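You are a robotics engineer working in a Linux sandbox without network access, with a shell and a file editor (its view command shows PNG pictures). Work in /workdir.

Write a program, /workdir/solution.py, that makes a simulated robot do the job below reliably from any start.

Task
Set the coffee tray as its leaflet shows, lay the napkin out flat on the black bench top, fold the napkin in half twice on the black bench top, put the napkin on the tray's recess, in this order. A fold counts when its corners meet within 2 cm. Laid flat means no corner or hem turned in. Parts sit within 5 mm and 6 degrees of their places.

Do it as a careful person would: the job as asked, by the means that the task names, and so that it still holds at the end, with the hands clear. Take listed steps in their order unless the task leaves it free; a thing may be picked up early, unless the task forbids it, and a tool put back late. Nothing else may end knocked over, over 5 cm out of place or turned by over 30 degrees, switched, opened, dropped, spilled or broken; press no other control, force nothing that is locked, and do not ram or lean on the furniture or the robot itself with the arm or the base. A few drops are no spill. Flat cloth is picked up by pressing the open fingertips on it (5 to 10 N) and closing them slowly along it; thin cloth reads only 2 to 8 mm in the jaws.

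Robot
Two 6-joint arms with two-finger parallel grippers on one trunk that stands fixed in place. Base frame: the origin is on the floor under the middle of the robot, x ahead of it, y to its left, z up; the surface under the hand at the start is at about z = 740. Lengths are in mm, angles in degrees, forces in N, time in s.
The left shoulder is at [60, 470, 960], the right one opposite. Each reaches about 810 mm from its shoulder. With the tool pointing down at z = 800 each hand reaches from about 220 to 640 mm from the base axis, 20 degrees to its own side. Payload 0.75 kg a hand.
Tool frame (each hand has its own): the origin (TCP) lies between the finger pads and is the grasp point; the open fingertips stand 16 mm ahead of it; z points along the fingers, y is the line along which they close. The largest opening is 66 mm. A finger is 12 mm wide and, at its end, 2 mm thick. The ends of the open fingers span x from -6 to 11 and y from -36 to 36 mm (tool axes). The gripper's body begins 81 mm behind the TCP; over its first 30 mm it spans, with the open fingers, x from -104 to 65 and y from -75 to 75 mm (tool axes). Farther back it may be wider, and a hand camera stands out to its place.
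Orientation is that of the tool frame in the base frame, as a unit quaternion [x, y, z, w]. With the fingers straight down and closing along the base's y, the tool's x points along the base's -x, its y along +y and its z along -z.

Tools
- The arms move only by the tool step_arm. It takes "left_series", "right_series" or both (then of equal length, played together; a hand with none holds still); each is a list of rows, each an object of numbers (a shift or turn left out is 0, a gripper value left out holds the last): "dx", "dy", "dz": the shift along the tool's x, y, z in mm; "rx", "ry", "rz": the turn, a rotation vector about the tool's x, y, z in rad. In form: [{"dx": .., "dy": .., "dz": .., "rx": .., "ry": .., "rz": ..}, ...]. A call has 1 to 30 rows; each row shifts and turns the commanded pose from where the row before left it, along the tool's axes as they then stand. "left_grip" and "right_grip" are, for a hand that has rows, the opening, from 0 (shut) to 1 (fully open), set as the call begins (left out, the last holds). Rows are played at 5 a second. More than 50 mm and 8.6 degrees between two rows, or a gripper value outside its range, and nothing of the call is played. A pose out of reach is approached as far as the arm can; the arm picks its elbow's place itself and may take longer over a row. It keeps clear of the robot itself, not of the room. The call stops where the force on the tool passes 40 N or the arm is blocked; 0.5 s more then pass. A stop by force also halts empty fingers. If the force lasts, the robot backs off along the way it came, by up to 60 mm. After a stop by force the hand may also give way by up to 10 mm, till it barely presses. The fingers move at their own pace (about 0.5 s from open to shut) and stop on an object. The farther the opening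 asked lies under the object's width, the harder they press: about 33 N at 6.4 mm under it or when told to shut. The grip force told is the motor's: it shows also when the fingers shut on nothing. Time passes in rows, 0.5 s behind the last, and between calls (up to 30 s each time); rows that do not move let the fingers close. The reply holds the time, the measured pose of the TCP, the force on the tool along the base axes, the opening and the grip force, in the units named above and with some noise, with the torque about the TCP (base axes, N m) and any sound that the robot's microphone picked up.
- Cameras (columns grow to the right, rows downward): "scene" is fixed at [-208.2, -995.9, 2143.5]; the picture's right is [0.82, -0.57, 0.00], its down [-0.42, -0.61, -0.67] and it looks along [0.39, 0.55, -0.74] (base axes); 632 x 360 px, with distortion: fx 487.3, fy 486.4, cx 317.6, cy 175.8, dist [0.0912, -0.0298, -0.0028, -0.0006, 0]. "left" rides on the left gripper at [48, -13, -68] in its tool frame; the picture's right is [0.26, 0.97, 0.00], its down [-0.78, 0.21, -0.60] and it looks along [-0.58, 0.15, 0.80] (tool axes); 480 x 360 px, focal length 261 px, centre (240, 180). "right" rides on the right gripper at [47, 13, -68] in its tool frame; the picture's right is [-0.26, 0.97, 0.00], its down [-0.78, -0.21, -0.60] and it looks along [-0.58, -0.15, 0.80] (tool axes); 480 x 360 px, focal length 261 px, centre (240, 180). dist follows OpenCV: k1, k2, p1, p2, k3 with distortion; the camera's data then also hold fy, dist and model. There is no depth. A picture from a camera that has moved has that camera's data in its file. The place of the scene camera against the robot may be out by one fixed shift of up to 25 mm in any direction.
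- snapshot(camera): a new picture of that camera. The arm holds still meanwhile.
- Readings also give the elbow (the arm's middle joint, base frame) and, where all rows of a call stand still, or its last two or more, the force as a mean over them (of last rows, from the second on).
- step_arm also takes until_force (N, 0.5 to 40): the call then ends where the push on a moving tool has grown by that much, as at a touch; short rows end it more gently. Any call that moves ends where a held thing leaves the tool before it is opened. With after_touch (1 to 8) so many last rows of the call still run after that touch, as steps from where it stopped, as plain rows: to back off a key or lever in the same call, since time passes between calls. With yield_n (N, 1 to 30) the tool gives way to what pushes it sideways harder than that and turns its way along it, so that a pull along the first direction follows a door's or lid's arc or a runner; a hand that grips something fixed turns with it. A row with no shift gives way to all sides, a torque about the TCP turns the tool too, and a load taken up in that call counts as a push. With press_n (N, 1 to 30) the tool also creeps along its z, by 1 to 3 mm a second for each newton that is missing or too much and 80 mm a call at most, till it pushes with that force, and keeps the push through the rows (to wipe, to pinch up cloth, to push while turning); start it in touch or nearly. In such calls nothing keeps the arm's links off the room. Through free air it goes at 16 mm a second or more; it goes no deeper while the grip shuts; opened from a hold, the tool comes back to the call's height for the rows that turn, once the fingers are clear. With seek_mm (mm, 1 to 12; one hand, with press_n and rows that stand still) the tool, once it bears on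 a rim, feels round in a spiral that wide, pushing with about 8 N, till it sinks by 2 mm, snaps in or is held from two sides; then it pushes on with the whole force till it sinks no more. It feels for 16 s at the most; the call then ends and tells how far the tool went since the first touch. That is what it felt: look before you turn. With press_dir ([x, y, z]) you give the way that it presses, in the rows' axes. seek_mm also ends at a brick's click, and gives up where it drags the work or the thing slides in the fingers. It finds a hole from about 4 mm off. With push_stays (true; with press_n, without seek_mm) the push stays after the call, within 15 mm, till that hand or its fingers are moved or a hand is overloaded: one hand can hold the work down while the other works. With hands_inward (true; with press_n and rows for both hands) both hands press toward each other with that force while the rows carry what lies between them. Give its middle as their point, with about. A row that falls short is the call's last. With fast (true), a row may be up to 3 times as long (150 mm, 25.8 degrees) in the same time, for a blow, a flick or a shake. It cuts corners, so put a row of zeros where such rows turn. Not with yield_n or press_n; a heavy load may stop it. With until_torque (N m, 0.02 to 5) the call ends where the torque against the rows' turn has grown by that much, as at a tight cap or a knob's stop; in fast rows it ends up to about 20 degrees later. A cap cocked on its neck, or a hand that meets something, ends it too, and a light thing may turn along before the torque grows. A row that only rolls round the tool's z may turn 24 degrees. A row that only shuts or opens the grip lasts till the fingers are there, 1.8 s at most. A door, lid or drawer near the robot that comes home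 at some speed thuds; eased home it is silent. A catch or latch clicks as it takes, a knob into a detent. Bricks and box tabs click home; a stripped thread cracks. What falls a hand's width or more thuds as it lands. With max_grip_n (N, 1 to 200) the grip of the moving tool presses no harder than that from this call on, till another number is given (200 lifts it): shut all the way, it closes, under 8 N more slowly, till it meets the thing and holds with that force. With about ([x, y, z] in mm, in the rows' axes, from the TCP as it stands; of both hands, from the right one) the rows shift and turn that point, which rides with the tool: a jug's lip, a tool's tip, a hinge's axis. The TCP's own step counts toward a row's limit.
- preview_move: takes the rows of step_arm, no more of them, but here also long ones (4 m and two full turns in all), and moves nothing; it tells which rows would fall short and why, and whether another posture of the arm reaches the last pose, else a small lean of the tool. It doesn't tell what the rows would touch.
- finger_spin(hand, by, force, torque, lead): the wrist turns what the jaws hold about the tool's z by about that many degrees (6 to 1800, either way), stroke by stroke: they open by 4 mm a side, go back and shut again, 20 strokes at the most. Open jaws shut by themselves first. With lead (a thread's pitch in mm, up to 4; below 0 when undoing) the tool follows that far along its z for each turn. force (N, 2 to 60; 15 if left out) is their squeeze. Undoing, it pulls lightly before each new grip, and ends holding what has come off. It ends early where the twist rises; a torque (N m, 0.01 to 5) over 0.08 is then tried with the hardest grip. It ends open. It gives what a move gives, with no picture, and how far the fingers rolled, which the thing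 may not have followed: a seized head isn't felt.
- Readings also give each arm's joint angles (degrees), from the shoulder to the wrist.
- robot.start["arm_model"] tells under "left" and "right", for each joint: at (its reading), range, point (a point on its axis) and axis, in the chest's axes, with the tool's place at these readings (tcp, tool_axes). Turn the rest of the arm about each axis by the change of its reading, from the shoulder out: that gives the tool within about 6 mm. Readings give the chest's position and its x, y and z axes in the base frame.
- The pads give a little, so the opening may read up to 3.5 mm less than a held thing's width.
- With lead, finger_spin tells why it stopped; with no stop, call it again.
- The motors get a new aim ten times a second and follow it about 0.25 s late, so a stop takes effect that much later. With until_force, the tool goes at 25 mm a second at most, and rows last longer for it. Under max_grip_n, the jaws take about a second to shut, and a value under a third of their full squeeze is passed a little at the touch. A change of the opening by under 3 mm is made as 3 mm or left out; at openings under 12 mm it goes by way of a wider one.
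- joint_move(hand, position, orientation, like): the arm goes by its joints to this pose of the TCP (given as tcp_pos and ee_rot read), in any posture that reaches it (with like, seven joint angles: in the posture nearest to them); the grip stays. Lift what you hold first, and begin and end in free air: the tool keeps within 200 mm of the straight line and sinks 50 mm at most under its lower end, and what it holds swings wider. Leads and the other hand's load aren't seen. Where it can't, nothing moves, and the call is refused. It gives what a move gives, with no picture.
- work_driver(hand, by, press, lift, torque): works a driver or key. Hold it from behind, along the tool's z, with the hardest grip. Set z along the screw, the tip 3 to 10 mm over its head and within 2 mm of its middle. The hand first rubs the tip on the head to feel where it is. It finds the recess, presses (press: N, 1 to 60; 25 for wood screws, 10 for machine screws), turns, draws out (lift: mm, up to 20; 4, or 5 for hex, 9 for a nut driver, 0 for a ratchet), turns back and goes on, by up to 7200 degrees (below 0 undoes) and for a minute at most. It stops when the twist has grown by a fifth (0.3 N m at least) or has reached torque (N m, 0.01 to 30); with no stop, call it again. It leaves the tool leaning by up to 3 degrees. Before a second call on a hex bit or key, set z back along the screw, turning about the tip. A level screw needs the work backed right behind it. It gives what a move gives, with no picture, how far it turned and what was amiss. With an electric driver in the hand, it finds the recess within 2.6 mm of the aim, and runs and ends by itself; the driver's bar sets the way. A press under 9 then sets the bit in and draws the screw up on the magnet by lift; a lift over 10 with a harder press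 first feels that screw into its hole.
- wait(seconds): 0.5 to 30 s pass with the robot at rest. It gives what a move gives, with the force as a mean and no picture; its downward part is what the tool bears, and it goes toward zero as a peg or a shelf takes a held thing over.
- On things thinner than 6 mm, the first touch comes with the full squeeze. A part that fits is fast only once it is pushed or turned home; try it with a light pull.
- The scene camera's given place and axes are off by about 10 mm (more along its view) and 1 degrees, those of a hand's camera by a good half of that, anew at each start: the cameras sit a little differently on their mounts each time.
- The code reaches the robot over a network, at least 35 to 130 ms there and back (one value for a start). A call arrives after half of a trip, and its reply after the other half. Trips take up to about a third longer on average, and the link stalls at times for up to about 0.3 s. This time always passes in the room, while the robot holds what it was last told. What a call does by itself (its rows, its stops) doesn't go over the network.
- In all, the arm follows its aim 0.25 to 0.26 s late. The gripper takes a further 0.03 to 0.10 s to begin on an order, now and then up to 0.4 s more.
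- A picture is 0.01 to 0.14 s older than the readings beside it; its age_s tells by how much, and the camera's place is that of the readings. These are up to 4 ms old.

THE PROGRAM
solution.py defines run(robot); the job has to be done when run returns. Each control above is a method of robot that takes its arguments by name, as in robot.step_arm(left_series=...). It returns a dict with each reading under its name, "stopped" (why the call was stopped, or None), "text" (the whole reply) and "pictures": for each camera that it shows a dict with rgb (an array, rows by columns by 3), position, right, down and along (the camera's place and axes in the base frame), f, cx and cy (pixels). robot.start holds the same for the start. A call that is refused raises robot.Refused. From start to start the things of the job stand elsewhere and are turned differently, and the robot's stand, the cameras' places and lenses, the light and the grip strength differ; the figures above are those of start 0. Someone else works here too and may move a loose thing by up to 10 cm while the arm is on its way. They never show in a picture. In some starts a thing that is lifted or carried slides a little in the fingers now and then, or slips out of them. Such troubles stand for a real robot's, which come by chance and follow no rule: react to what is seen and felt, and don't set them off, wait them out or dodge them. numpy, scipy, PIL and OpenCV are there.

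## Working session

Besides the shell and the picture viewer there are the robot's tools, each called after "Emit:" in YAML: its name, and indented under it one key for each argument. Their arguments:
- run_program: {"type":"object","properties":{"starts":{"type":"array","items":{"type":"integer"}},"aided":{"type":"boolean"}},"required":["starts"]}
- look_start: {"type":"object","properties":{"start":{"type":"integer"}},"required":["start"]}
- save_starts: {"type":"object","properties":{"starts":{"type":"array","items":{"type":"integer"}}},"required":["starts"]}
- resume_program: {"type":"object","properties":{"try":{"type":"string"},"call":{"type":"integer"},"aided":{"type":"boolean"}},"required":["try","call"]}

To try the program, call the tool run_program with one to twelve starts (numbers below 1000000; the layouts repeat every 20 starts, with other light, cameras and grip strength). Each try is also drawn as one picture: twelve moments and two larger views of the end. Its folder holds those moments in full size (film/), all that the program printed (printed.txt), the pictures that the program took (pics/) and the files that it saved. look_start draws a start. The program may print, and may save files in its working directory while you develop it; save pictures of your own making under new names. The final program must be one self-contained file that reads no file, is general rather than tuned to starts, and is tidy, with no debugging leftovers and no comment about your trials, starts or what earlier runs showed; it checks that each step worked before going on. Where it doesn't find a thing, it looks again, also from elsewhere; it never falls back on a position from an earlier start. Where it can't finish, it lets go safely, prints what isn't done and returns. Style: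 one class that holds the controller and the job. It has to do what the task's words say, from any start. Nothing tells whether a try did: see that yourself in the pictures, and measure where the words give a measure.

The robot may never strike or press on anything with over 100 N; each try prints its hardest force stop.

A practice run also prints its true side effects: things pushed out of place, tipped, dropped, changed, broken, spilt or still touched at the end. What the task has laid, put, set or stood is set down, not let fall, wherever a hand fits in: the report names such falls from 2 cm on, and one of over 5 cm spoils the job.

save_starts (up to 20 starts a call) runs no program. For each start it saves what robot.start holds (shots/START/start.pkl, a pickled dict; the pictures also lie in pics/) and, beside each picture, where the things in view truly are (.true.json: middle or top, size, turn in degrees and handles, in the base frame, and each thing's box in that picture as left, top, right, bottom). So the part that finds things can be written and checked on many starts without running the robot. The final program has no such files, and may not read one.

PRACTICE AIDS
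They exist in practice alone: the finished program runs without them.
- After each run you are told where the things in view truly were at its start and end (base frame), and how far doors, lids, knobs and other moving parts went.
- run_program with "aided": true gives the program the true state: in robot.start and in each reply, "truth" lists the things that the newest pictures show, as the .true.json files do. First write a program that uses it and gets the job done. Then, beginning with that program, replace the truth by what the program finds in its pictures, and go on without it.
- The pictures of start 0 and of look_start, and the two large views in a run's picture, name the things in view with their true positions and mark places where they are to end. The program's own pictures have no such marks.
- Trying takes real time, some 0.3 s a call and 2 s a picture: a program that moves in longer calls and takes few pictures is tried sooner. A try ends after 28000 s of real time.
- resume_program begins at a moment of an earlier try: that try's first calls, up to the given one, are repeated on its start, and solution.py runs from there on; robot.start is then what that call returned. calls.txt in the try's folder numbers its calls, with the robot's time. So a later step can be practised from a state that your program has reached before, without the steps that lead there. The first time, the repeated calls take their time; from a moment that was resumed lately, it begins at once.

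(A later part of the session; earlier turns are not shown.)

Emit:
run_program:
  starts: [0,1,2,3,4,5,6,7,9,10,11,12]
  aided: true

```text
start 0: the program ran to its end; ended at 240 s after 122 calls; force stops 0; side effects: none; picture: runs/115_start0/film.png
truly, at the start (base frame, mm): small water glass middle [610.0, -238.0, 776.0], turned -57.0 degrees; brass candle dish middle [503.0, -238.0, 746.0], turned -80.0 degrees; mini pumpkin middle [724.0, -266.0, 763.0], turned -94.0 degrees; red sugar pot middle [415.0, -242.0, 759.0], turned -90.0 degrees; little cream jug middle [333.0, -235.0, 766.0], turned -163.0 degrees; little saucer middle [381.0, -321.0, 748.0], turned -96.0 degrees; green coffee cup middle [298.0, -318.0, 765.0], turned -84.0 degrees; wooden sugar lid middle [482.0, -319.0, 753.0], turned -84.0 degrees; night light candle middle [590.0, -313.0, 751.0], turned -112.0 degrees; napkin middle [500.0, 206.0, 757.0], its own corners [[496.0, 313.0, 742.0], [491.0, 222.0, 740.0], [450.0, 119.0, 741.0], [461.0, 116.0, 743.0]], 21% lying open; black bench top top [545.0, 33.0, 740.0], turned 90.0 degrees; tray's recess top [391.0, -72.0, 748.0], turned -90.0 degrees; oak coffee tray middle [460.0, -72.0, 749.0], turned -90.0 degrees; raffia spool middle [395.0, -435.0, 754.0], turned -90.0 degrees; pin frog middle [315.0, -435.0, 750.0], turned -90.0 degrees; stem tape middle [475.0, -435.0, 749.0], turned -90.0 degrees
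truly, at the end (base frame, mm): small water glass middle [610.0, -238.0, 776.0], turned -57.0 degrees; brass candle dish middle [503.0, -238.0, 746.0], turned -80.0 degrees; mini pumpkin middle [724.0, -266.0, 763.0], turned -94.0 degrees; red sugar pot middle [415.0, -242.0, 759.0], turned -90.0 degrees; little cream jug middle [333.0, -235.0, 766.0], turned -163.0 degrees; little saucer middle [381.0, -321.0, 748.0], turned -96.0 degrees; green coffee cup middle [298.0, -318.0, 765.0], turned -84.0 degrees; wooden sugar lid middle [482.0, -319.0, 753.0], turned -84.0 degrees; night light candle middle [590.0, -313.0, 751.0], turned -112.0 degrees; napkin middle [444.0, 264.0, 742.0], its own corners [[346.0, 445.0, 741.0], [615.0, 360.0, 745.0], [546.0, 86.0, 741.0], [268.0, 166.0, 744.0]], 96% lying open; black bench top top [545.0, 33.0, 740.0], turned 90.0 degrees; tray's recess top [391.0, -72.0, 748.0], turned -90.0 degrees; pin frog middle [315.0, -435.0, 750.0], turned -90.0 degrees; raffia spool middle [395.0, -435.0, 754.0], turned -90.0 degrees; brown box right front ear middle [317.0, -592.0, 741.0], turned to -0.0 degrees (shut 90.0, open 0.0); brown box inner wall middle [430.0, -532.0, 741.0], turned to -0.0 degrees (shut 90.0, open 0.0)
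truly, parts that move: brown box right front ear turns from 90 (shut) to 0 (open) degrees: -0 at the start, -0 to -0 on the way, -0 at the end; brown box inner wall turns from 90 (shut) to 0 (open) degrees: -0 at the start, -0 to -0 on the way, -0 at the end; brown box wall top turns from 90 (shut) to 0 (open) degrees: -0 at the start, -0 to -0 on the way, -0 at the end

start 1: the program ran to its end; ended at 195 s after 104 calls; force stops 0; side effects: none; picture: runs/115_start1/film.png
truly, at the start (base frame, mm): small water glass middle [688.0, -274.0, 776.0], turned 17.0 degrees; brass candle dish middle [511.0, -239.0, 746.0], turned -103.0 degrees; mini pumpkin middle [604.0, -284.0, 763.0], turned -176.0 degrees; red sugar pot middle [408.0, -233.0, 759.0], turned -177.0 degrees; little cream jug middle [331.0, -224.0, 766.0], turned -93.0 degrees; little saucer middle [389.0, -319.0, 748.0], turned 1.0 degrees; green coffee cup middle [307.0, -320.0, 765.0], turned -90.0 degrees; wooden sugar lid middle [465.0, -320.0, 753.0], turned -90.0 degrees; night light candle middle [530.0, -308.0, 751.0], turned -99.0 degrees; napkin middle [443.0, 202.0, 761.0], its own corners [[493.0, 308.0, 741.0], [439.0, 227.0, 741.0], [359.0, 118.0, 741.0], [485.0, 200.0, 760.0]], 23% lying open; black bench top top [545.0, 33.0, 740.0], turned 90.0 degrees; tray's recess top [391.0, -72.0, 748.0], turned -90.0 degrees; oak coffee tray middle [460.0, -72.0, 749.0], turned -90.0 degrees; raffia spool middle [395.0, -435.0, 754.0], turned -90.0 degrees; pin frog middle [315.0, -435.0, 750.0], turned -90.0 degrees; stem tape middle [475.0, -435.0, 749.0], turned -90.0 degrees
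truly, at the end (base frame, mm): small water glass middle [688.0, -274.0, 776.0], turned 17.0 degrees; brass candle dish middle [511.0, -239.0, 746.0], turned -103.0 degrees; mini pumpkin middle [604.0, -284.0, 763.0], turned -176.0 degrees; red sugar pot middle [408.0, -233.0, 759.0], turned -177.0 degrees; little cream jug middle [331.0, -224.0, 766.0], turned -93.0 degrees; little saucer middle [389.0, -319.0, 748.0], turned 1.0 degrees; green coffee cup middle [307.0, -320.0, 765.0], turned -90.0 degrees; wooden sugar lid middle [465.0, -320.0, 753.0], turned -90.0 degrees; night light candle middle [530.0, -308.0, 751.0], turned -99.0 degrees; napkin middle [454.0, 223.0, 742.0], its own corners [[274.0, 131.0, 741.0], [362.0, 396.0, 750.0], [633.0, 323.0, 750.0], [547.0, 46.0, 741.0]], 96% lying open; black bench top top [545.0, 33.0, 740.0], turned 90.0 degrees; tray's recess top [391.0, -72.0, 748.0], turned -90.0 degrees; pin frog middle [315.0, -435.0, 750.0], turned -90.0 degrees; raffia spool middle [395.0, -435.0, 754.0], turned -90.0 degrees; brown box right front ear middle [317.0, -592.0, 741.0], turned to -0.0 degrees (shut 90.0, open 0.0); brown box inner wall middle [430.0, -532.0, 741.0], turned to -0.0 degrees (shut 90.0, open 0.0)
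truly, parts that move: brown box right front ear turns from 90 (shut) to 0 (open) degrees: -0 at the start, -0 to -0 on the way, -0 at the end; brown box inner wall turns from 90 (shut) to 0 (open) degrees: -0 at the start, -0 to -0 on the way, -0 at the end; brown box right side turns from 90 (shut) to 0 (open) degrees: -0 at the start, -0 to -0 on the way, -0 at the end

start 2: the program ran to its end; ended at 220 s after 114 calls; force stops 0; side effects: none; picture: runs/115_start2/film.png
truly, at the start (base frame, mm): small water glass middle [723.0, -265.0, 776.0], turned 140.0 degrees; brass candle dish middle [681.0, -425.0, 746.0], turned 75.0 degrees; mini pumpkin middle [696.0, -350.0, 763.0], turned 99.0 degrees; red sugar pot middle [354.0, -461.0, 759.0], turned -77.0 degrees; little cream jug middle [536.0, -343.0, 766.0], turned 96.0 degrees; little saucer middle [430.0, -359.0, 748.0], turned 71.0 degrees; green coffee cup middle [300.0, -361.0, 765.0], turned -79.0 degrees; wooden sugar lid middle [494.0, -455.0, 753.0], turned -147.0 degrees; night light candle middle [602.0, -407.0, 751.0], turned 108.0 degrees; napkin middle [416.0, 140.0, 760.0], its own corners [[466.0, 237.0, 741.0], [413.0, 145.0, 741.0], [336.0, 71.0, 741.0], [308.0, 143.0, 741.0]], 22% lying open; black bench top top [545.0, -67.0, 740.0], turned 90.0 degrees; tray's recess top [391.0, -172.0, 748.0], turned -90.0 degrees; oak coffee tray middle [460.0, -172.0, 749.0], turned -90.0 degrees; pin frog middle [315.0, -535.0, 750.0], turned -90.0 degrees; raffia spool middle [395.0, -535.0, 754.0], turned -90.0 degrees; stem tape middle [475.0, -535.0, 749.0], turned -90.0 degrees
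truly, at the end (base frame, mm): small water glass middle [723.0, -265.0, 776.0], turned 140.0 degrees; brass candle dish middle [681.0, -425.0, 746.0], turned 75.0 degrees; mini pumpkin middle [696.0, -350.0, 763.0], turned 99.0 degrees; red sugar pot middle [354.0, -461.0, 759.0], turned -77.0 degrees; little cream jug middle [536.0, -343.0, 766.0], turned 96.0 degrees; little saucer middle [430.0, -359.0, 748.0], turned 71.0 degrees; green coffee cup middle [300.0, -361.0, 765.0], turned -79.0 degrees; wooden sugar lid middle [494.0, -455.0, 753.0], turned -147.0 degrees; night light candle middle [602.0, -407.0, 751.0], turned 108.0 degrees; napkin middle [448.0, 155.0, 746.0], its own corners [[481.0, -19.0, 755.0], [283.0, 98.0, 744.0], [345.0, 310.0, 741.0], [567.0, 171.0, 742.0]], 69% lying open; black bench top top [545.0, -67.0, 740.0], turned 90.0 degrees; tray's recess top [391.0, -172.0, 748.0], turned -90.0 degrees; pin frog middle [315.0, -535.0, 750.0], turned -90.0 degrees; raffia spool middle [395.0, -535.0, 754.0], turned -90.0 degrees; stem tape middle [475.0, -535.0, 749.0], turned -90.0 degrees; brown box inner wall middle [430.0, -632.0, 741.0], turned to -0.0 degrees (shut 90.0, open 0.0)
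truly, parts that move: brown box inner wall turns from 90 (shut) to 0 (open) degrees: -0 at the start, -0 to -0 on the way, -0 at the end

start 3: the program ran to its end; ended at 232 s after 129 calls; force stops 0; side effects: none; picture: runs/115_start3/film.png
truly, at the start (base frame, mm): small water glass middle [720.0, -286.0, 776.0], turned -63.0 degrees; brass candle dish middle [595.0, -343.0, 746.0], turned 164.0 degrees; mini pumpkin middle [755.0, -382.0, 763.0], turned -146.0 degrees; red sugar pot middle [467.0, -345.0, 759.0], turned -162.0 degrees; little cream jug middle [367.0, -344.0, 766.0], turned -61.0 degrees; little saucer middle [387.0, -420.0, 748.0], turned -90.0 degrees; green coffee cup middle [287.0, -413.0, 765.0], turned -95.0 degrees; wooden sugar lid middle [465.0, -420.0, 753.0], turned -90.0 degrees; night light candle middle [578.0, -421.0, 751.0], turned 58.0 degrees; napkin middle [404.0, 101.0, 757.0], its own corners [[471.0, 205.0, 748.0], [407.0, 130.0, 741.0], [288.0, 36.0, 741.0], [438.0, 72.0, 760.0]], 24% lying open; black bench top top [545.0, -67.0, 740.0], turned 90.0 degrees; tray's recess top [391.0, -172.0, 748.0], turned -90.0 degrees; raffia spool middle [395.0, -535.0, 754.0], turned -90.0 degrees; pin frog middle [315.0, -535.0, 750.0], turned -90.0 degrees; stem tape middle [475.0, -535.0, 749.0], turned -90.0 degrees; oak coffee tray middle [460.0, -172.0, 749.0], turned -90.0 degrees
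truly, at the end (base frame, mm): small water glass middle [720.0, -286.0, 776.0], turned -63.0 degrees; brass candle dish middle [595.0, -343.0, 746.0], turned 164.0 degrees; mini pumpkin middle [755.0, -382.0, 763.0], turned -146.0 degrees; red sugar pot middle [467.0, -345.0, 759.0], turned -162.0 degrees; little cream jug middle [367.0, -344.0, 766.0], turned -61.0 degrees; little saucer middle [387.0, -420.0, 748.0], turned -90.0 degrees; green coffee cup middle [287.0, -413.0, 765.0], turned -95.0 degrees; wooden sugar lid middle [465.0, -420.0, 753.0], turned -90.0 degrees; night light candle middle [578.0, -421.0, 751.0], turned 58.0 degrees; napkin middle [458.0, 161.0, 742.0], its own corners [[356.0, 341.0, 741.0], [623.0, 260.0, 751.0], [564.0, -12.0, 748.0], [284.0, 58.0, 742.0]], 96% lying open; black bench top top [545.0, -67.0, 740.0], turned 90.0 degrees; tray's recess top [391.0, -172.0, 748.0], turned -90.0 degrees; pin frog middle [315.0, -535.0, 750.0], turned -90.0 degrees; raffia spool middle [395.0, -535.0, 754.0], turned -90.0 degrees; stem tape middle [475.0, -535.0, 749.0], turned -90.0 degrees; brown box inner wall middle [430.0, -632.0, 741.0], turned to -0.0 degrees (shut 90.0, open 0.0)
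truly, parts that move: brown box inner wall turns from 90 (shut) to 0 (open) degrees: -0 at the start, -0 to -0 on the way, -0 at the end

start 4: the program ran to its end; ended at 358 s after 182 calls; force stops 0; side effects: none; picture: runs/115_start4/film.png
truly, at the start (base frame, mm): small water glass middle [683.0, -231.0, 776.0], turned 0.0 degrees; brass candle dish middle [420.0, -241.0, 746.0], turned -72.0 degrees; mini pumpkin middle [682.0, -311.0, 763.0], turned -70.0 degrees; red sugar pot middle [596.0, -243.0, 759.0], turned 176.0 degrees; little cream jug middle [295.0, -237.0, 766.0], turned -77.0 degrees; little saucer middle [389.0, -357.0, 748.0], turned -179.0 degrees; green coffee cup middle [300.0, -314.0, 765.0], turned -94.0 degrees; wooden sugar lid middle [507.0, -251.0, 753.0], turned -83.0 degrees; night light candle middle [527.0, -328.0, 751.0], turned -95.0 degrees; napkin middle [486.0, 178.0, 761.0], its own corners [[517.0, 292.0, 745.0], [486.0, 199.0, 741.0], [412.0, 49.0, 741.0], [525.0, 215.0, 771.0]], 26% lying open; black bench top top [545.0, 33.0, 740.0], turned 90.0 degrees; tray's recess top [391.0, -72.0, 748.0], turned -90.0 degrees; oak coffee tray middle [460.0, -72.0, 749.0], turned -90.0 degrees; raffia spool middle [395.0, -435.0, 754.0], turned -90.0 degrees; pin frog middle [315.0, -435.0, 750.0], turned -90.0 degrees; stem tape middle [475.0, -435.0, 749.0], turned -90.0 degrees
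truly, at the end (base frame, mm): small water glass middle [683.0, -231.0, 776.0], turned 0.0 degrees; brass candle dish middle [420.0, -241.0, 746.0], turned -72.0 degrees; mini pumpkin middle [682.0, -311.0, 763.0], turned -70.0 degrees; red sugar pot middle [596.0, -243.0, 759.0], turned 176.0 degrees; little cream jug middle [295.0, -237.0, 766.0], turned -77.0 degrees; little saucer middle [389.0, -357.0, 748.0], turned -179.0 degrees; green coffee cup middle [300.0, -314.0, 765.0], turned -94.0 degrees; wooden sugar lid middle [507.0, -251.0, 753.0], turned -83.0 degrees; night light candle middle [527.0, -328.0, 751.0], turned -95.0 degrees; napkin middle [440.0, 261.0, 745.0], its own corners [[459.0, 446.0, 751.0], [262.0, 242.0, 746.0], [496.0, 67.0, 741.0], [557.0, 346.0, 741.0]], 70% lying open; black bench top top [545.0, 33.0, 740.0], turned 90.0 degrees; tray's recess top [391.0, -72.0, 748.0], turned -90.0 degrees; pin frog middle [315.0, -435.0, 750.0], turned -90.0 degrees; raffia spool middle [395.0, -435.0, 754.0], turned -90.0 degrees; brown box right front ear middle [317.0, -592.0, 741.0], turned to -0.0 degrees (shut 90.0, open 0.0); brown box inner wall middle [430.0, -532.0, 741.0], turned to -0.0 degrees (shut 90.0, open 0.0)
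truly, parts that move: brown box right front ear turns from 90 (shut) to 0 (open) degrees: -0 at the start, -0 to -0 on the way, -0 at the end; brown box inner wall turns from 90 (shut) to 0 (open) degrees: -0 at the start, -0 to -0 on the way, -0 at the end; brown box front wall turns from 90 (shut) to 0 (open) degrees: -0 at the start, -0 to -0 on the way, -0 at the end

start 5: the program ran to its end; ended at 325 s after 177 calls; force stops 0; side effects: none; picture: runs/115_start5/film.png
truly, at the start (base frame, mm): small water glass middle [592.0, -371.0, 776.0], turned -83.0 degrees; brass candle dish middle [503.0, -337.0, 746.0], turned -104.0 degrees; mini pumpkin middle [707.0, -294.0, 763.0], turned 153.0 degrees; red sugar pot middle [420.0, -341.0, 759.0], turned -178.0 degrees; little cream jug middle [336.0, -332.0, 766.0], turned -57.0 degrees; little saucer middle [422.0, -421.0, 748.0], turned -30.0 degrees; green coffee cup middle [322.0, -438.0, 765.0], turned -36.0 degrees; wooden sugar lid middle [747.0, -380.0, 753.0], turned -152.0 degrees; night light candle middle [532.0, -440.0, 751.0], turned 93.0 degrees; napkin middle [428.0, 58.0, 759.0], its own corners [[449.0, 180.0, 742.0], [434.0, 80.0, 741.0], [342.0, -50.0, 741.0], [469.0, 58.0, 751.0]], 22% lying open; black bench top top [545.0, -67.0, 740.0], turned 90.0 degrees; tray's recess top [391.0, -172.0, 748.0], turned -90.0 degrees; oak coffee tray middle [460.0, -172.0, 749.0], turned -90.0 degrees; raffia spool middle [395.0, -535.0, 754.0], turned -90.0 degrees; pin frog middle [315.0, -535.0, 750.0], turned -90.0 degrees; stem tape middle [475.0, -535.0, 749.0], turned -90.0 degrees
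truly, at the end (base frame, mm): small water glass middle [592.0, -371.0, 776.0], turned -83.0 degrees; brass candle dish middle [503.0, -337.0, 746.0], turned -104.0 degrees; mini pumpkin middle [707.0, -294.0, 763.0], turned 153.0 degrees; red sugar pot middle [420.0, -341.0, 759.0], turned -178.0 degrees; little cream jug middle [336.0, -332.0, 766.0], turned -57.0 degrees; little saucer middle [422.0, -421.0, 748.0], turned -30.0 degrees; green coffee cup middle [322.0, -438.0, 765.0], turned -36.0 degrees; wooden sugar lid middle [747.0, -380.0, 753.0], turned -152.0 degrees; night light candle middle [532.0, -440.0, 751.0], turned 93.0 degrees; napkin middle [467.0, 130.0, 742.0], its own corners [[577.0, 303.0, 747.0], [633.0, 27.0, 743.0], [350.0, -43.0, 743.0], [299.0, 241.0, 742.0]], 95% lying open; black bench top top [545.0, -67.0, 740.0], turned 90.0 degrees; tray's recess top [391.0, -172.0, 748.0], turned -90.0 degrees; pin frog middle [315.0, -535.0, 750.0], turned -90.0 degrees; raffia spool middle [395.0, -535.0, 754.0], turned -90.0 degrees; stem tape middle [475.0, -535.0, 749.0], turned -90.0 degrees; brown box inner wall middle [430.0, -632.0, 741.0], turned to -0.0 degrees (shut 90.0, open 0.0)
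truly, parts that move: brown box inner wall turns from 90 (shut) to 0 (open) degrees: -0 at the start, -0 to -0 on the way, -0 at the end

start 6: the program ran to its end; ended at 354 s after 170 calls; force stops 0; side effects: none; picture: runs/115_start6/film.png
truly, at the start (base frame, mm): small water glass middle [548.0, -233.0, 776.0], turned -114.0 degrees; brass candle dish middle [656.0, -239.0, 746.0], turned 157.0 degrees; mini pumpkin middle [730.0, -250.0, 763.0], turned -97.0 degrees; red sugar pot middle [460.0, -245.0, 759.0], turned 172.0 degrees; little cream jug middle [291.0, -229.0, 766.0], turned -66.0 degrees; little saucer middle [441.0, -350.0, 748.0], turned 59.0 degrees; green coffee cup middle [289.0, -347.0, 765.0], turned -51.0 degrees; wooden sugar lid middle [369.0, -231.0, 753.0], turned 95.0 degrees; night light candle middle [563.0, -305.0, 751.0], turned -78.0 degrees; napkin middle [435.0, 245.0, 759.0], its own corners [[498.0, 324.0, 748.0], [430.0, 254.0, 741.0], [379.0, 155.0, 741.0], [449.0, 191.0, 750.0]], 19% lying open; black bench top top [545.0, 33.0, 740.0], turned 90.0 degrees; tray's recess top [391.0, -72.0, 748.0], turned -90.0 degrees; oak coffee tray middle [460.0, -72.0, 749.0], turned -90.0 degrees; raffia spool middle [395.0, -435.0, 754.0], turned -90.0 degrees; pin frog middle [315.0, -435.0, 750.0], turned -90.0 degrees; stem tape middle [475.0, -435.0, 749.0], turned -90.0 degrees
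truly, at the end (base frame, mm): small water glass middle [548.0, -233.0, 776.0], turned -114.0 degrees; brass candle dish middle [656.0, -239.0, 746.0], turned 157.0 degrees; mini pumpkin middle [730.0, -250.0, 763.0], turned -97.0 degrees; red sugar pot middle [460.0, -245.0, 759.0], turned 172.0 degrees; little cream jug middle [291.0, -229.0, 766.0], turned -66.0 degrees; little saucer middle [441.0, -350.0, 748.0], turned 59.0 degrees; green coffee cup middle [289.0, -347.0, 765.0], turned -51.0 degrees; wooden sugar lid middle [369.0, -231.0, 753.0], turned 95.0 degrees; night light candle middle [563.0, -305.0, 751.0], turned -78.0 degrees; napkin middle [326.0, 283.0, 750.0], its own corners [[445.0, 251.0, 741.0], [318.0, 90.0, 745.0], [357.0, 370.0, 741.0], [377.0, 414.0, 743.0]], 36% lying open; black bench top top [545.0, 33.0, 740.0], turned 90.0 degrees; tray's recess top [391.0, -72.0, 748.0], turned -90.0 degrees; pin frog middle [315.0, -435.0, 750.0], turned -90.0 degrees; raffia spool middle [395.0, -435.0, 754.0], turned -90.0 degrees; brown box right front ear middle [317.0, -592.0, 741.0], turned to -0.0 degrees (shut 90.0, open 0.0); brown box inner wall middle [430.0, -532.0, 741.0], turned to -0.0 degrees (shut 90.0, open 0.0)
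truly, parts that move: brown box inner wall turns from 90 (shut) to 0 (open) degrees: -0 at the start, -0 to -0 on the way, -0 at the end; brown box front wall turns from 90 (shut) to 0 (open) degrees: -0 at the start, -0 to -0 on the way, -0 at the end; brown box right front ear turns from 90 (shut) to 0 (open) degrees: -0 at the start, -0 to -0 on the way, -0 at the end

start 7: the program ran to its end; ended at 363 s after 192 calls; force stops 0; side effects: none; picture: runs/115_start7/film.png
truly, at the start (base frame, mm): small water glass middle [581.0, -346.0, 776.0], turned -99.0 degrees; brass candle dish middle [508.0, -340.0, 746.0], turned -91.0 degrees; mini pumpkin middle [552.0, -435.0, 763.0], turned -37.0 degrees; red sugar pot middle [428.0, -341.0, 759.0], turned -105.0 degrees; little cream jug middle [346.0, -338.0, 766.0], turned 2.0 degrees; little saucer middle [395.0, -426.0, 748.0], turned -90.0 degrees; green coffee cup middle [302.0, -416.0, 765.0], turned -82.0 degrees; wooden sugar lid middle [465.0, -420.0, 753.0], turned -90.0 degrees; night light candle middle [730.0, -271.0, 751.0], turned -150.0 degrees; napkin middle [502.0, 84.0, 755.0], its own corners [[531.0, 180.0, 741.0], [486.0, 103.0, 740.0], [418.0, 3.0, 741.0], [510.0, 64.0, 776.0]], 23% lying open; black bench top top [545.0, -67.0, 740.0], turned 90.0 degrees; tray's recess top [391.0, -172.0, 748.0], turned -90.0 degrees; stem tape middle [475.0, -535.0, 749.0], turned -90.0 degrees; raffia spool middle [395.0, -535.0, 754.0], turned -90.0 degrees; votive middle [555.0, -530.0, 753.0], turned -90.0 degrees; oak coffee tray middle [460.0, -172.0, 749.0], turned -90.0 degrees
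truly, at the end (base frame, mm): small water glass middle [581.0, -346.0, 776.0], turned -99.0 degrees; brass candle dish middle [508.0, -340.0, 746.0], turned -91.0 degrees; mini pumpkin middle [552.0, -435.0, 763.0], turned -37.0 degrees; red sugar pot middle [428.0, -341.0, 759.0], turned -105.0 degrees; little cream jug middle [346.0, -338.0, 766.0], turned 2.0 degrees; little saucer middle [395.0, -426.0, 748.0], turned -90.0 degrees; green coffee cup middle [302.0, -416.0, 765.0], turned -82.0 degrees; wooden sugar lid middle [465.0, -420.0, 753.0], turned -90.0 degrees; night light candle middle [730.0, -271.0, 751.0], turned -150.0 degrees; napkin middle [514.0, 118.0, 743.0], its own corners [[325.0, 202.0, 744.0], [426.0, -57.0, 743.0], [666.0, 27.0, 761.0], [564.0, 279.0, 741.0]], 89% lying open; black bench top top [545.0, -67.0, 740.0], turned 90.0 degrees; tray's recess top [391.0, -172.0, 748.0], turned -90.0 degrees; pin frog middle [315.0, -535.0, 750.0], turned -90.0 degrees; raffia spool middle [395.0, -535.0, 754.0], turned -90.0 degrees; stem tape middle [475.0, -535.0, 749.0], turned -90.0 degrees; brown box inner wall middle [430.0, -632.0, 741.0], turned to -0.0 degrees (shut 90.0, open 0.0)
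truly, parts that move: brown box inner wall turns from 90 (shut) to 0 (open) degrees: -0 at the start, -0 to -0 on the way, -0 at the end

start 9: the program ran to its end; ended at 264 s after 135 calls; force stops 0; side effects: none; picture: runs/115_start9/film.png
truly, at the start (base frame, mm): small water glass middle [655.0, -232.0, 776.0], turned 85.0 degrees; brass candle dish middle [545.0, -262.0, 746.0], turned -76.0 degrees; mini pumpkin middle [637.0, -310.0, 763.0], turned 86.0 degrees; red sugar pot middle [436.0, -243.0, 759.0], turned -80.0 degrees; little cream jug middle [318.0, -225.0, 766.0], turned 0.0 degrees; little saucer middle [377.0, -318.0, 748.0], turned -89.0 degrees; green coffee cup middle [287.0, -314.0, 765.0], turned 41.0 degrees; wooden sugar lid middle [466.0, -325.0, 753.0], turned -92.0 degrees; night light candle middle [563.0, -327.0, 751.0], turned 88.0 degrees; napkin middle [432.0, 214.0, 758.0], its own corners [[474.0, 328.0, 741.0], [439.0, 239.0, 741.0], [337.0, 124.0, 741.0], [447.0, 203.0, 775.0]], 22% lying open; black bench top top [545.0, 33.0, 740.0], turned 90.0 degrees; tray's recess top [391.0, -72.0, 748.0], turned -90.0 degrees; oak coffee tray middle [460.0, -72.0, 749.0], turned -90.0 degrees; raffia spool middle [395.0, -435.0, 754.0], turned -90.0 degrees; pin frog middle [315.0, -435.0, 750.0], turned -90.0 degrees; stem tape middle [475.0, -435.0, 749.0], turned -90.0 degrees
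truly, at the end (base frame, mm): small water glass middle [655.0, -232.0, 776.0], turned 85.0 degrees; mini pumpkin middle [637.0, -310.0, 763.0], turned 86.0 degrees; red sugar pot middle [436.0, -243.0, 759.0], turned -80.0 degrees; little cream jug middle [318.0, -225.0, 766.0], turned 0.0 degrees; little saucer middle [377.0, -318.0, 748.0], turned -89.0 degrees; green coffee cup middle [287.0, -314.0, 765.0], turned 41.0 degrees; napkin middle [499.0, 233.0, 742.0], its own corners [[647.0, 92.0, 744.0], [639.0, 381.0, 741.0], [347.0, 370.0, 741.0], [360.0, 88.0, 741.0]], 93% lying open; black bench top top [545.0, 33.0, 740.0], turned 90.0 degrees; tray's recess top [391.0, -72.0, 748.0], turned -90.0 degrees; pin frog middle [315.0, -435.0, 750.0], turned -90.0 degrees; raffia spool middle [395.0, -435.0, 754.0], turned -90.0 degrees; brown box right front ear middle [317.0, -592.0, 741.0], turned to -0.0 degrees (shut 90.0, open 0.0); brown box inner wall middle [430.0, -532.0, 741.0], turned to -0.0 degrees (shut 90.0, open 0.0); stem tape middle [475.0, -435.0, 749.0], turned -90.0 degrees; brown box wall top middle [430.0, -561.0, 741.0], turned to -0.0 degrees (shut 90.0, open 0.0); brown box front wall middle [430.0, -591.0, 741.0], turned to -0.0 degrees (shut 90.0, open 0.0)
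truly, parts that move: brown box inner wall turns from 90 (shut) to 0 (open) degrees: -0 at the start, -0 to -0 on the way, -0 at the end; brown box right front ear turns from 90 (shut) to 0 (open) degrees: -0 at the start, -0 to -0 on the way, -0 at the end; brown box wall top turns from 90 (shut) to 0 (open) degrees: -0 at the start, -0 to -0 on the way, -0 at the end; brown box front wall turns from 90 (shut) to 0 (open) degrees: -0 at the start, -0 to -0 on the way, -0 at the end

start 10: the program ran to its end; ended at 347 s after 182 calls; force stops 0; side effects: none; picture: runs/115_start10/film.png
truly, at the start (base frame, mm): small water glass middle [726.0, -261.0, 776.0], turned -103.0 degrees; brass candle dish middle [540.0, -346.0, 746.0], turned -90.0 degrees; mini pumpkin middle [742.0, -385.0, 763.0], turned 83.0 degrees; red sugar pot middle [421.0, -348.0, 759.0], turned -93.0 degrees; little cream jug middle [354.0, -337.0, 766.0], turned -94.0 degrees; little saucer middle [385.0, -422.0, 748.0], turned -94.0 degrees; green coffee cup middle [301.0, -411.0, 765.0], turned -91.0 degrees; wooden sugar lid middle [522.0, -416.0, 753.0], turned -91.0 degrees; night light candle middle [668.0, -339.0, 751.0], turned -65.0 degrees; napkin middle [469.0, 91.0, 759.0], its own corners [[500.0, 200.0, 741.0], [495.0, 104.0, 741.0], [382.0, -4.0, 741.0], [414.0, 21.0, 744.0]], 22% lying open; black bench top top [545.0, -67.0, 740.0], turned 90.0 degrees; tray's recess top [391.0, -172.0, 748.0], turned -90.0 degrees; oak coffee tray middle [460.0, -172.0, 749.0], turned -90.0 degrees; raffia spool middle [395.0, -535.0, 754.0], turned -90.0 degrees; pin frog middle [315.0, -535.0, 750.0], turned -90.0 degrees; stem tape middle [475.0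, -535.0, 749.0], turned -90.0 degrees
truly, at the end (base frame, mm): small water glass middle [726.0, -261.0, 776.0], turned -103.0 degrees; brass candle dish middle [540.0, -346.0, 746.0], turned -90.0 degrees; mini pumpkin middle [742.0, -385.0, 763.0], turned 83.0 degrees; red sugar pot middle [421.0, -348.0, 759.0], turned -93.0 degrees; little cream jug middle [354.0, -337.0, 766.0], turned -94.0 degrees; little saucer middle [385.0, -422.0, 748.0], turned -94.0 degrees; green coffee cup middle [301.0, -411.0, 765.0], turned -91.0 degrees; wooden sugar lid middle [522.0, -416.0, 753.0], turned -91.0 degrees; night light candle middle [668.0, -339.0, 751.0], turned -65.0 degrees; napkin middle [461.0, 151.0, 743.0], its own corners [[526.0, -35.0, 745.0], [635.0, 233.0, 741.0], [430.0, 341.0, 741.0], [273.0, 93.0, 742.0]], 87% lying open; black bench top top [545.0, -67.0, 740.0], turned 90.0 degrees; tray's recess top [391.0, -172.0, 748.0], turned -90.0 degrees; pin frog middle [315.0, -535.0, 750.0], turned -90.0 degrees; raffia spool middle [395.0, -535.0, 754.0], turned -90.0 degrees; stem tape middle [475.0, -535.0, 749.0], turned -90.0 degrees; brown box inner wall middle [430.0, -632.0, 741.0], turned to -0.0 degrees (shut 90.0, open 0.0)
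truly, parts that move: brown box inner wall turns from 90 (shut) to 0 (open) degrees: -0 at the start, -0 to -0 on the way, -0 at the end; brown box right front ear turns from 90 (shut) to 0 (open) degrees: -0 at the start, -0 to -0 on the way, -0 at the end

start 11: the program ran to its end; ended at 346 s after 179 calls; force stops 0; side effects: none; picture: runs/115_start11/film.png
truly, at the start (base frame, mm): small water glass middle [676.0, -197.0, 776.0], turned -16.0 degrees; brass candle dish middle [748.0, -299.0, 746.0], turned 82.0 degrees; mini pumpkin middle [646.0, -283.0, 763.0], turned 15.0 degrees; red sugar pot middle [425.0, -241.0, 759.0], turned -103.0 degrees; little cream jug middle [337.0, -238.0, 766.0], turned -3.0 degrees; little saucer middle [387.0, -320.0, 748.0], turned -90.0 degrees; green coffee cup middle [307.0, -320.0, 765.0], turned -90.0 degrees; wooden sugar lid middle [466.0, -327.0, 753.0], turned -95.0 degrees; night light candle middle [532.0, -295.0, 751.0], turned 102.0 degrees; napkin middle [461.0, 221.0, 756.0], its own corners [[462.0, 345.0, 745.0], [453.0, 248.0, 741.0], [408.0, 118.0, 741.0], [457.0, 208.0, 758.0]], 23% lying open; black bench top top [545.0, 33.0, 740.0], turned 90.0 degrees; tray's recess top [391.0, -72.0, 748.0], turned -90.0 degrees; oak coffee tray middle [460.0, -72.0, 749.0], turned -90.0 degrees; raffia spool middle [395.0, -435.0, 754.0], turned -90.0 degrees; stem tape middle [475.0, -435.0, 749.0], turned -90.0 degrees; pin frog middle [315.0, -435.0, 750.0], turned -90.0 degrees
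truly, at the end (base frame, mm): small water glass middle [676.0, -197.0, 776.0], turned -16.0 degrees; brass candle dish middle [748.0, -299.0, 746.0], turned 82.0 degrees; mini pumpkin middle [646.0, -283.0, 763.0], turned 15.0 degrees; red sugar pot middle [425.0, -241.0, 759.0], turned -103.0 degrees; little cream jug middle [337.0, -238.0, 766.0], turned -3.0 degrees; little saucer middle [387.0, -320.0, 748.0], turned -90.0 degrees; green coffee cup middle [307.0, -320.0, 765.0], turned -90.0 degrees; wooden sugar lid middle [466.0, -327.0, 753.0], turned -95.0 degrees; night light candle middle [532.0, -295.0, 751.0], turned 102.0 degrees; napkin middle [439.0, 326.0, 741.0], its own corners [[355.0, 140.0, 742.0], [624.0, 243.0, 741.0], [498.0, 447.0, 697.0], [279.0, 417.0, 750.0]], 85% lying open; black bench top top [545.0, 33.0, 740.0], turned 90.0 degrees; tray's recess top [391.0, -72.0, 748.0], turned -90.0 degrees; pin frog middle [315.0, -435.0, 750.0], turned -90.0 degrees; raffia spool middle [395.0, -435.0, 754.0], turned -90.0 degrees; brown box right front ear middle [317.0, -592.0, 741.0], turned to -0.0 degrees (shut 90.0, open 0.0); brown box inner wall middle [430.0, -532.0, 741.0], turned to -0.0 degrees (shut 90.0, open 0.0)
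truly, parts that move: brown box right front ear turns from 90 (shut) to 0 (open) degrees: -0 at the start, -0 to -0 on the way, -0 at the end; brown box inner wall turns from 90 (shut) to 0 (open) degrees: -0 at the start, -0 to -0 on the way, -0 at the end

start 12: the program ran to its end; ended at 197 s after 104 calls; force stops 0; side effects: none; picture: runs/115_start12/film.png
truly, at the start (base frame, mm): small water glass middle [565.0, -245.0, 776.0], turned -92.0 degrees; brass candle dish middle [499.0, -237.0, 746.0], turned 3.0 degrees; mini pumpkin middle [736.0, -313.0, 763.0], turned -95.0 degrees; red sugar pot middle [415.0, -242.0, 759.0], turned -90.0 degrees; little saucer middle [410.0, -313.0, 748.0], turned -178.0 degrees; green coffee cup middle [307.0, -320.0, 765.0], turned -90.0 degrees; wooden sugar lid middle [631.0, -323.0, 753.0], turned -55.0 degrees; night light candle middle [636.0, -227.0, 751.0], turned -1.0 degrees; napkin middle [457.0, 214.0, 756.0], its own corners [[531.0, 308.0, 741.0], [468.0, 239.0, 741.0], [313.0, 178.0, 752.0], [492.0, 195.0, 751.0]], 27% lying open; black bench top top [545.0, 33.0, 740.0], turned 90.0 degrees; tray's recess top [391.0, -72.0, 748.0], turned -90.0 degrees; raffia spool middle [395.0, -435.0, 754.0], turned -90.0 degrees; oak coffee tray middle [460.0, -72.0, 749.0], turned -90.0 degrees; pin frog middle [315.0, -435.0, 750.0], turned -90.0 degrees; stem tape middle [475.0, -435.0, 749.0], turned -90.0 degrees; votive middle [555.0, -430.0, 753.0], turned -90.0 degrees
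truly, at the end (base frame, mm): small water glass middle [565.0, -245.0, 776.0], turned -92.0 degrees; brass candle dish middle [499.0, -237.0, 746.0], turned 3.0 degrees; mini pumpkin middle [736.0, -313.0, 763.0], turned -95.0 degrees; red sugar pot middle [415.0, -242.0, 759.0], turned -90.0 degrees; little cream jug middle [308.0, -231.0, 766.0], turned -127.0 degrees; little saucer middle [410.0, -313.0, 748.0], turned -178.0 degrees; green coffee cup middle [307.0, -320.0, 765.0], turned -90.0 degrees; wooden sugar lid middle [631.0, -323.0, 753.0], turned -55.0 degrees; night light candle middle [636.0, -227.0, 751.0], turned -1.0 degrees; napkin middle [482.0, 210.0, 742.0], its own corners [[642.0, 341.0, 743.0], [605.0, 55.0, 741.0], [318.0, 89.0, 743.0], [357.0, 370.0, 741.0]], 95% lying open; black bench top top [545.0, 33.0, 740.0], turned 90.0 degrees; tray's recess top [391.0, -72.0, 748.0], turned -90.0 degrees; pin frog middle [315.0, -435.0, 750.0], turned -90.0 degrees; raffia spool middle [395.0, -435.0, 754.0], turned -90.0 degrees; brown box right front ear middle [317.0, -592.0, 741.0], turned to -0.0 degrees (shut 90.0, open 0.0); brown box inner wall middle [430.0, -532.0, 741.0], turned to -0.0 degrees (shut 90.0, open 0.0)
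truly, parts that move: brown box right front ear turns from 90 (shut) to 0 (open) degrees: -0 at the start, -0 to -0 on the way, -0 at the end; brown box inner wall turns from 90 (shut) to 0 (open) degrees: -0 at the start, -0 to -0 on the way, -0 at the end; brown box wall top turns from 90 (shut) to 0 (open) degrees: -0 at the start, -0 to -0 on the way, -0 at the end; brown box front wall turns from 90 (shut) to 0 (open) degrees: -0 at the start, -0 to -0 on the way, -0 at the end
```

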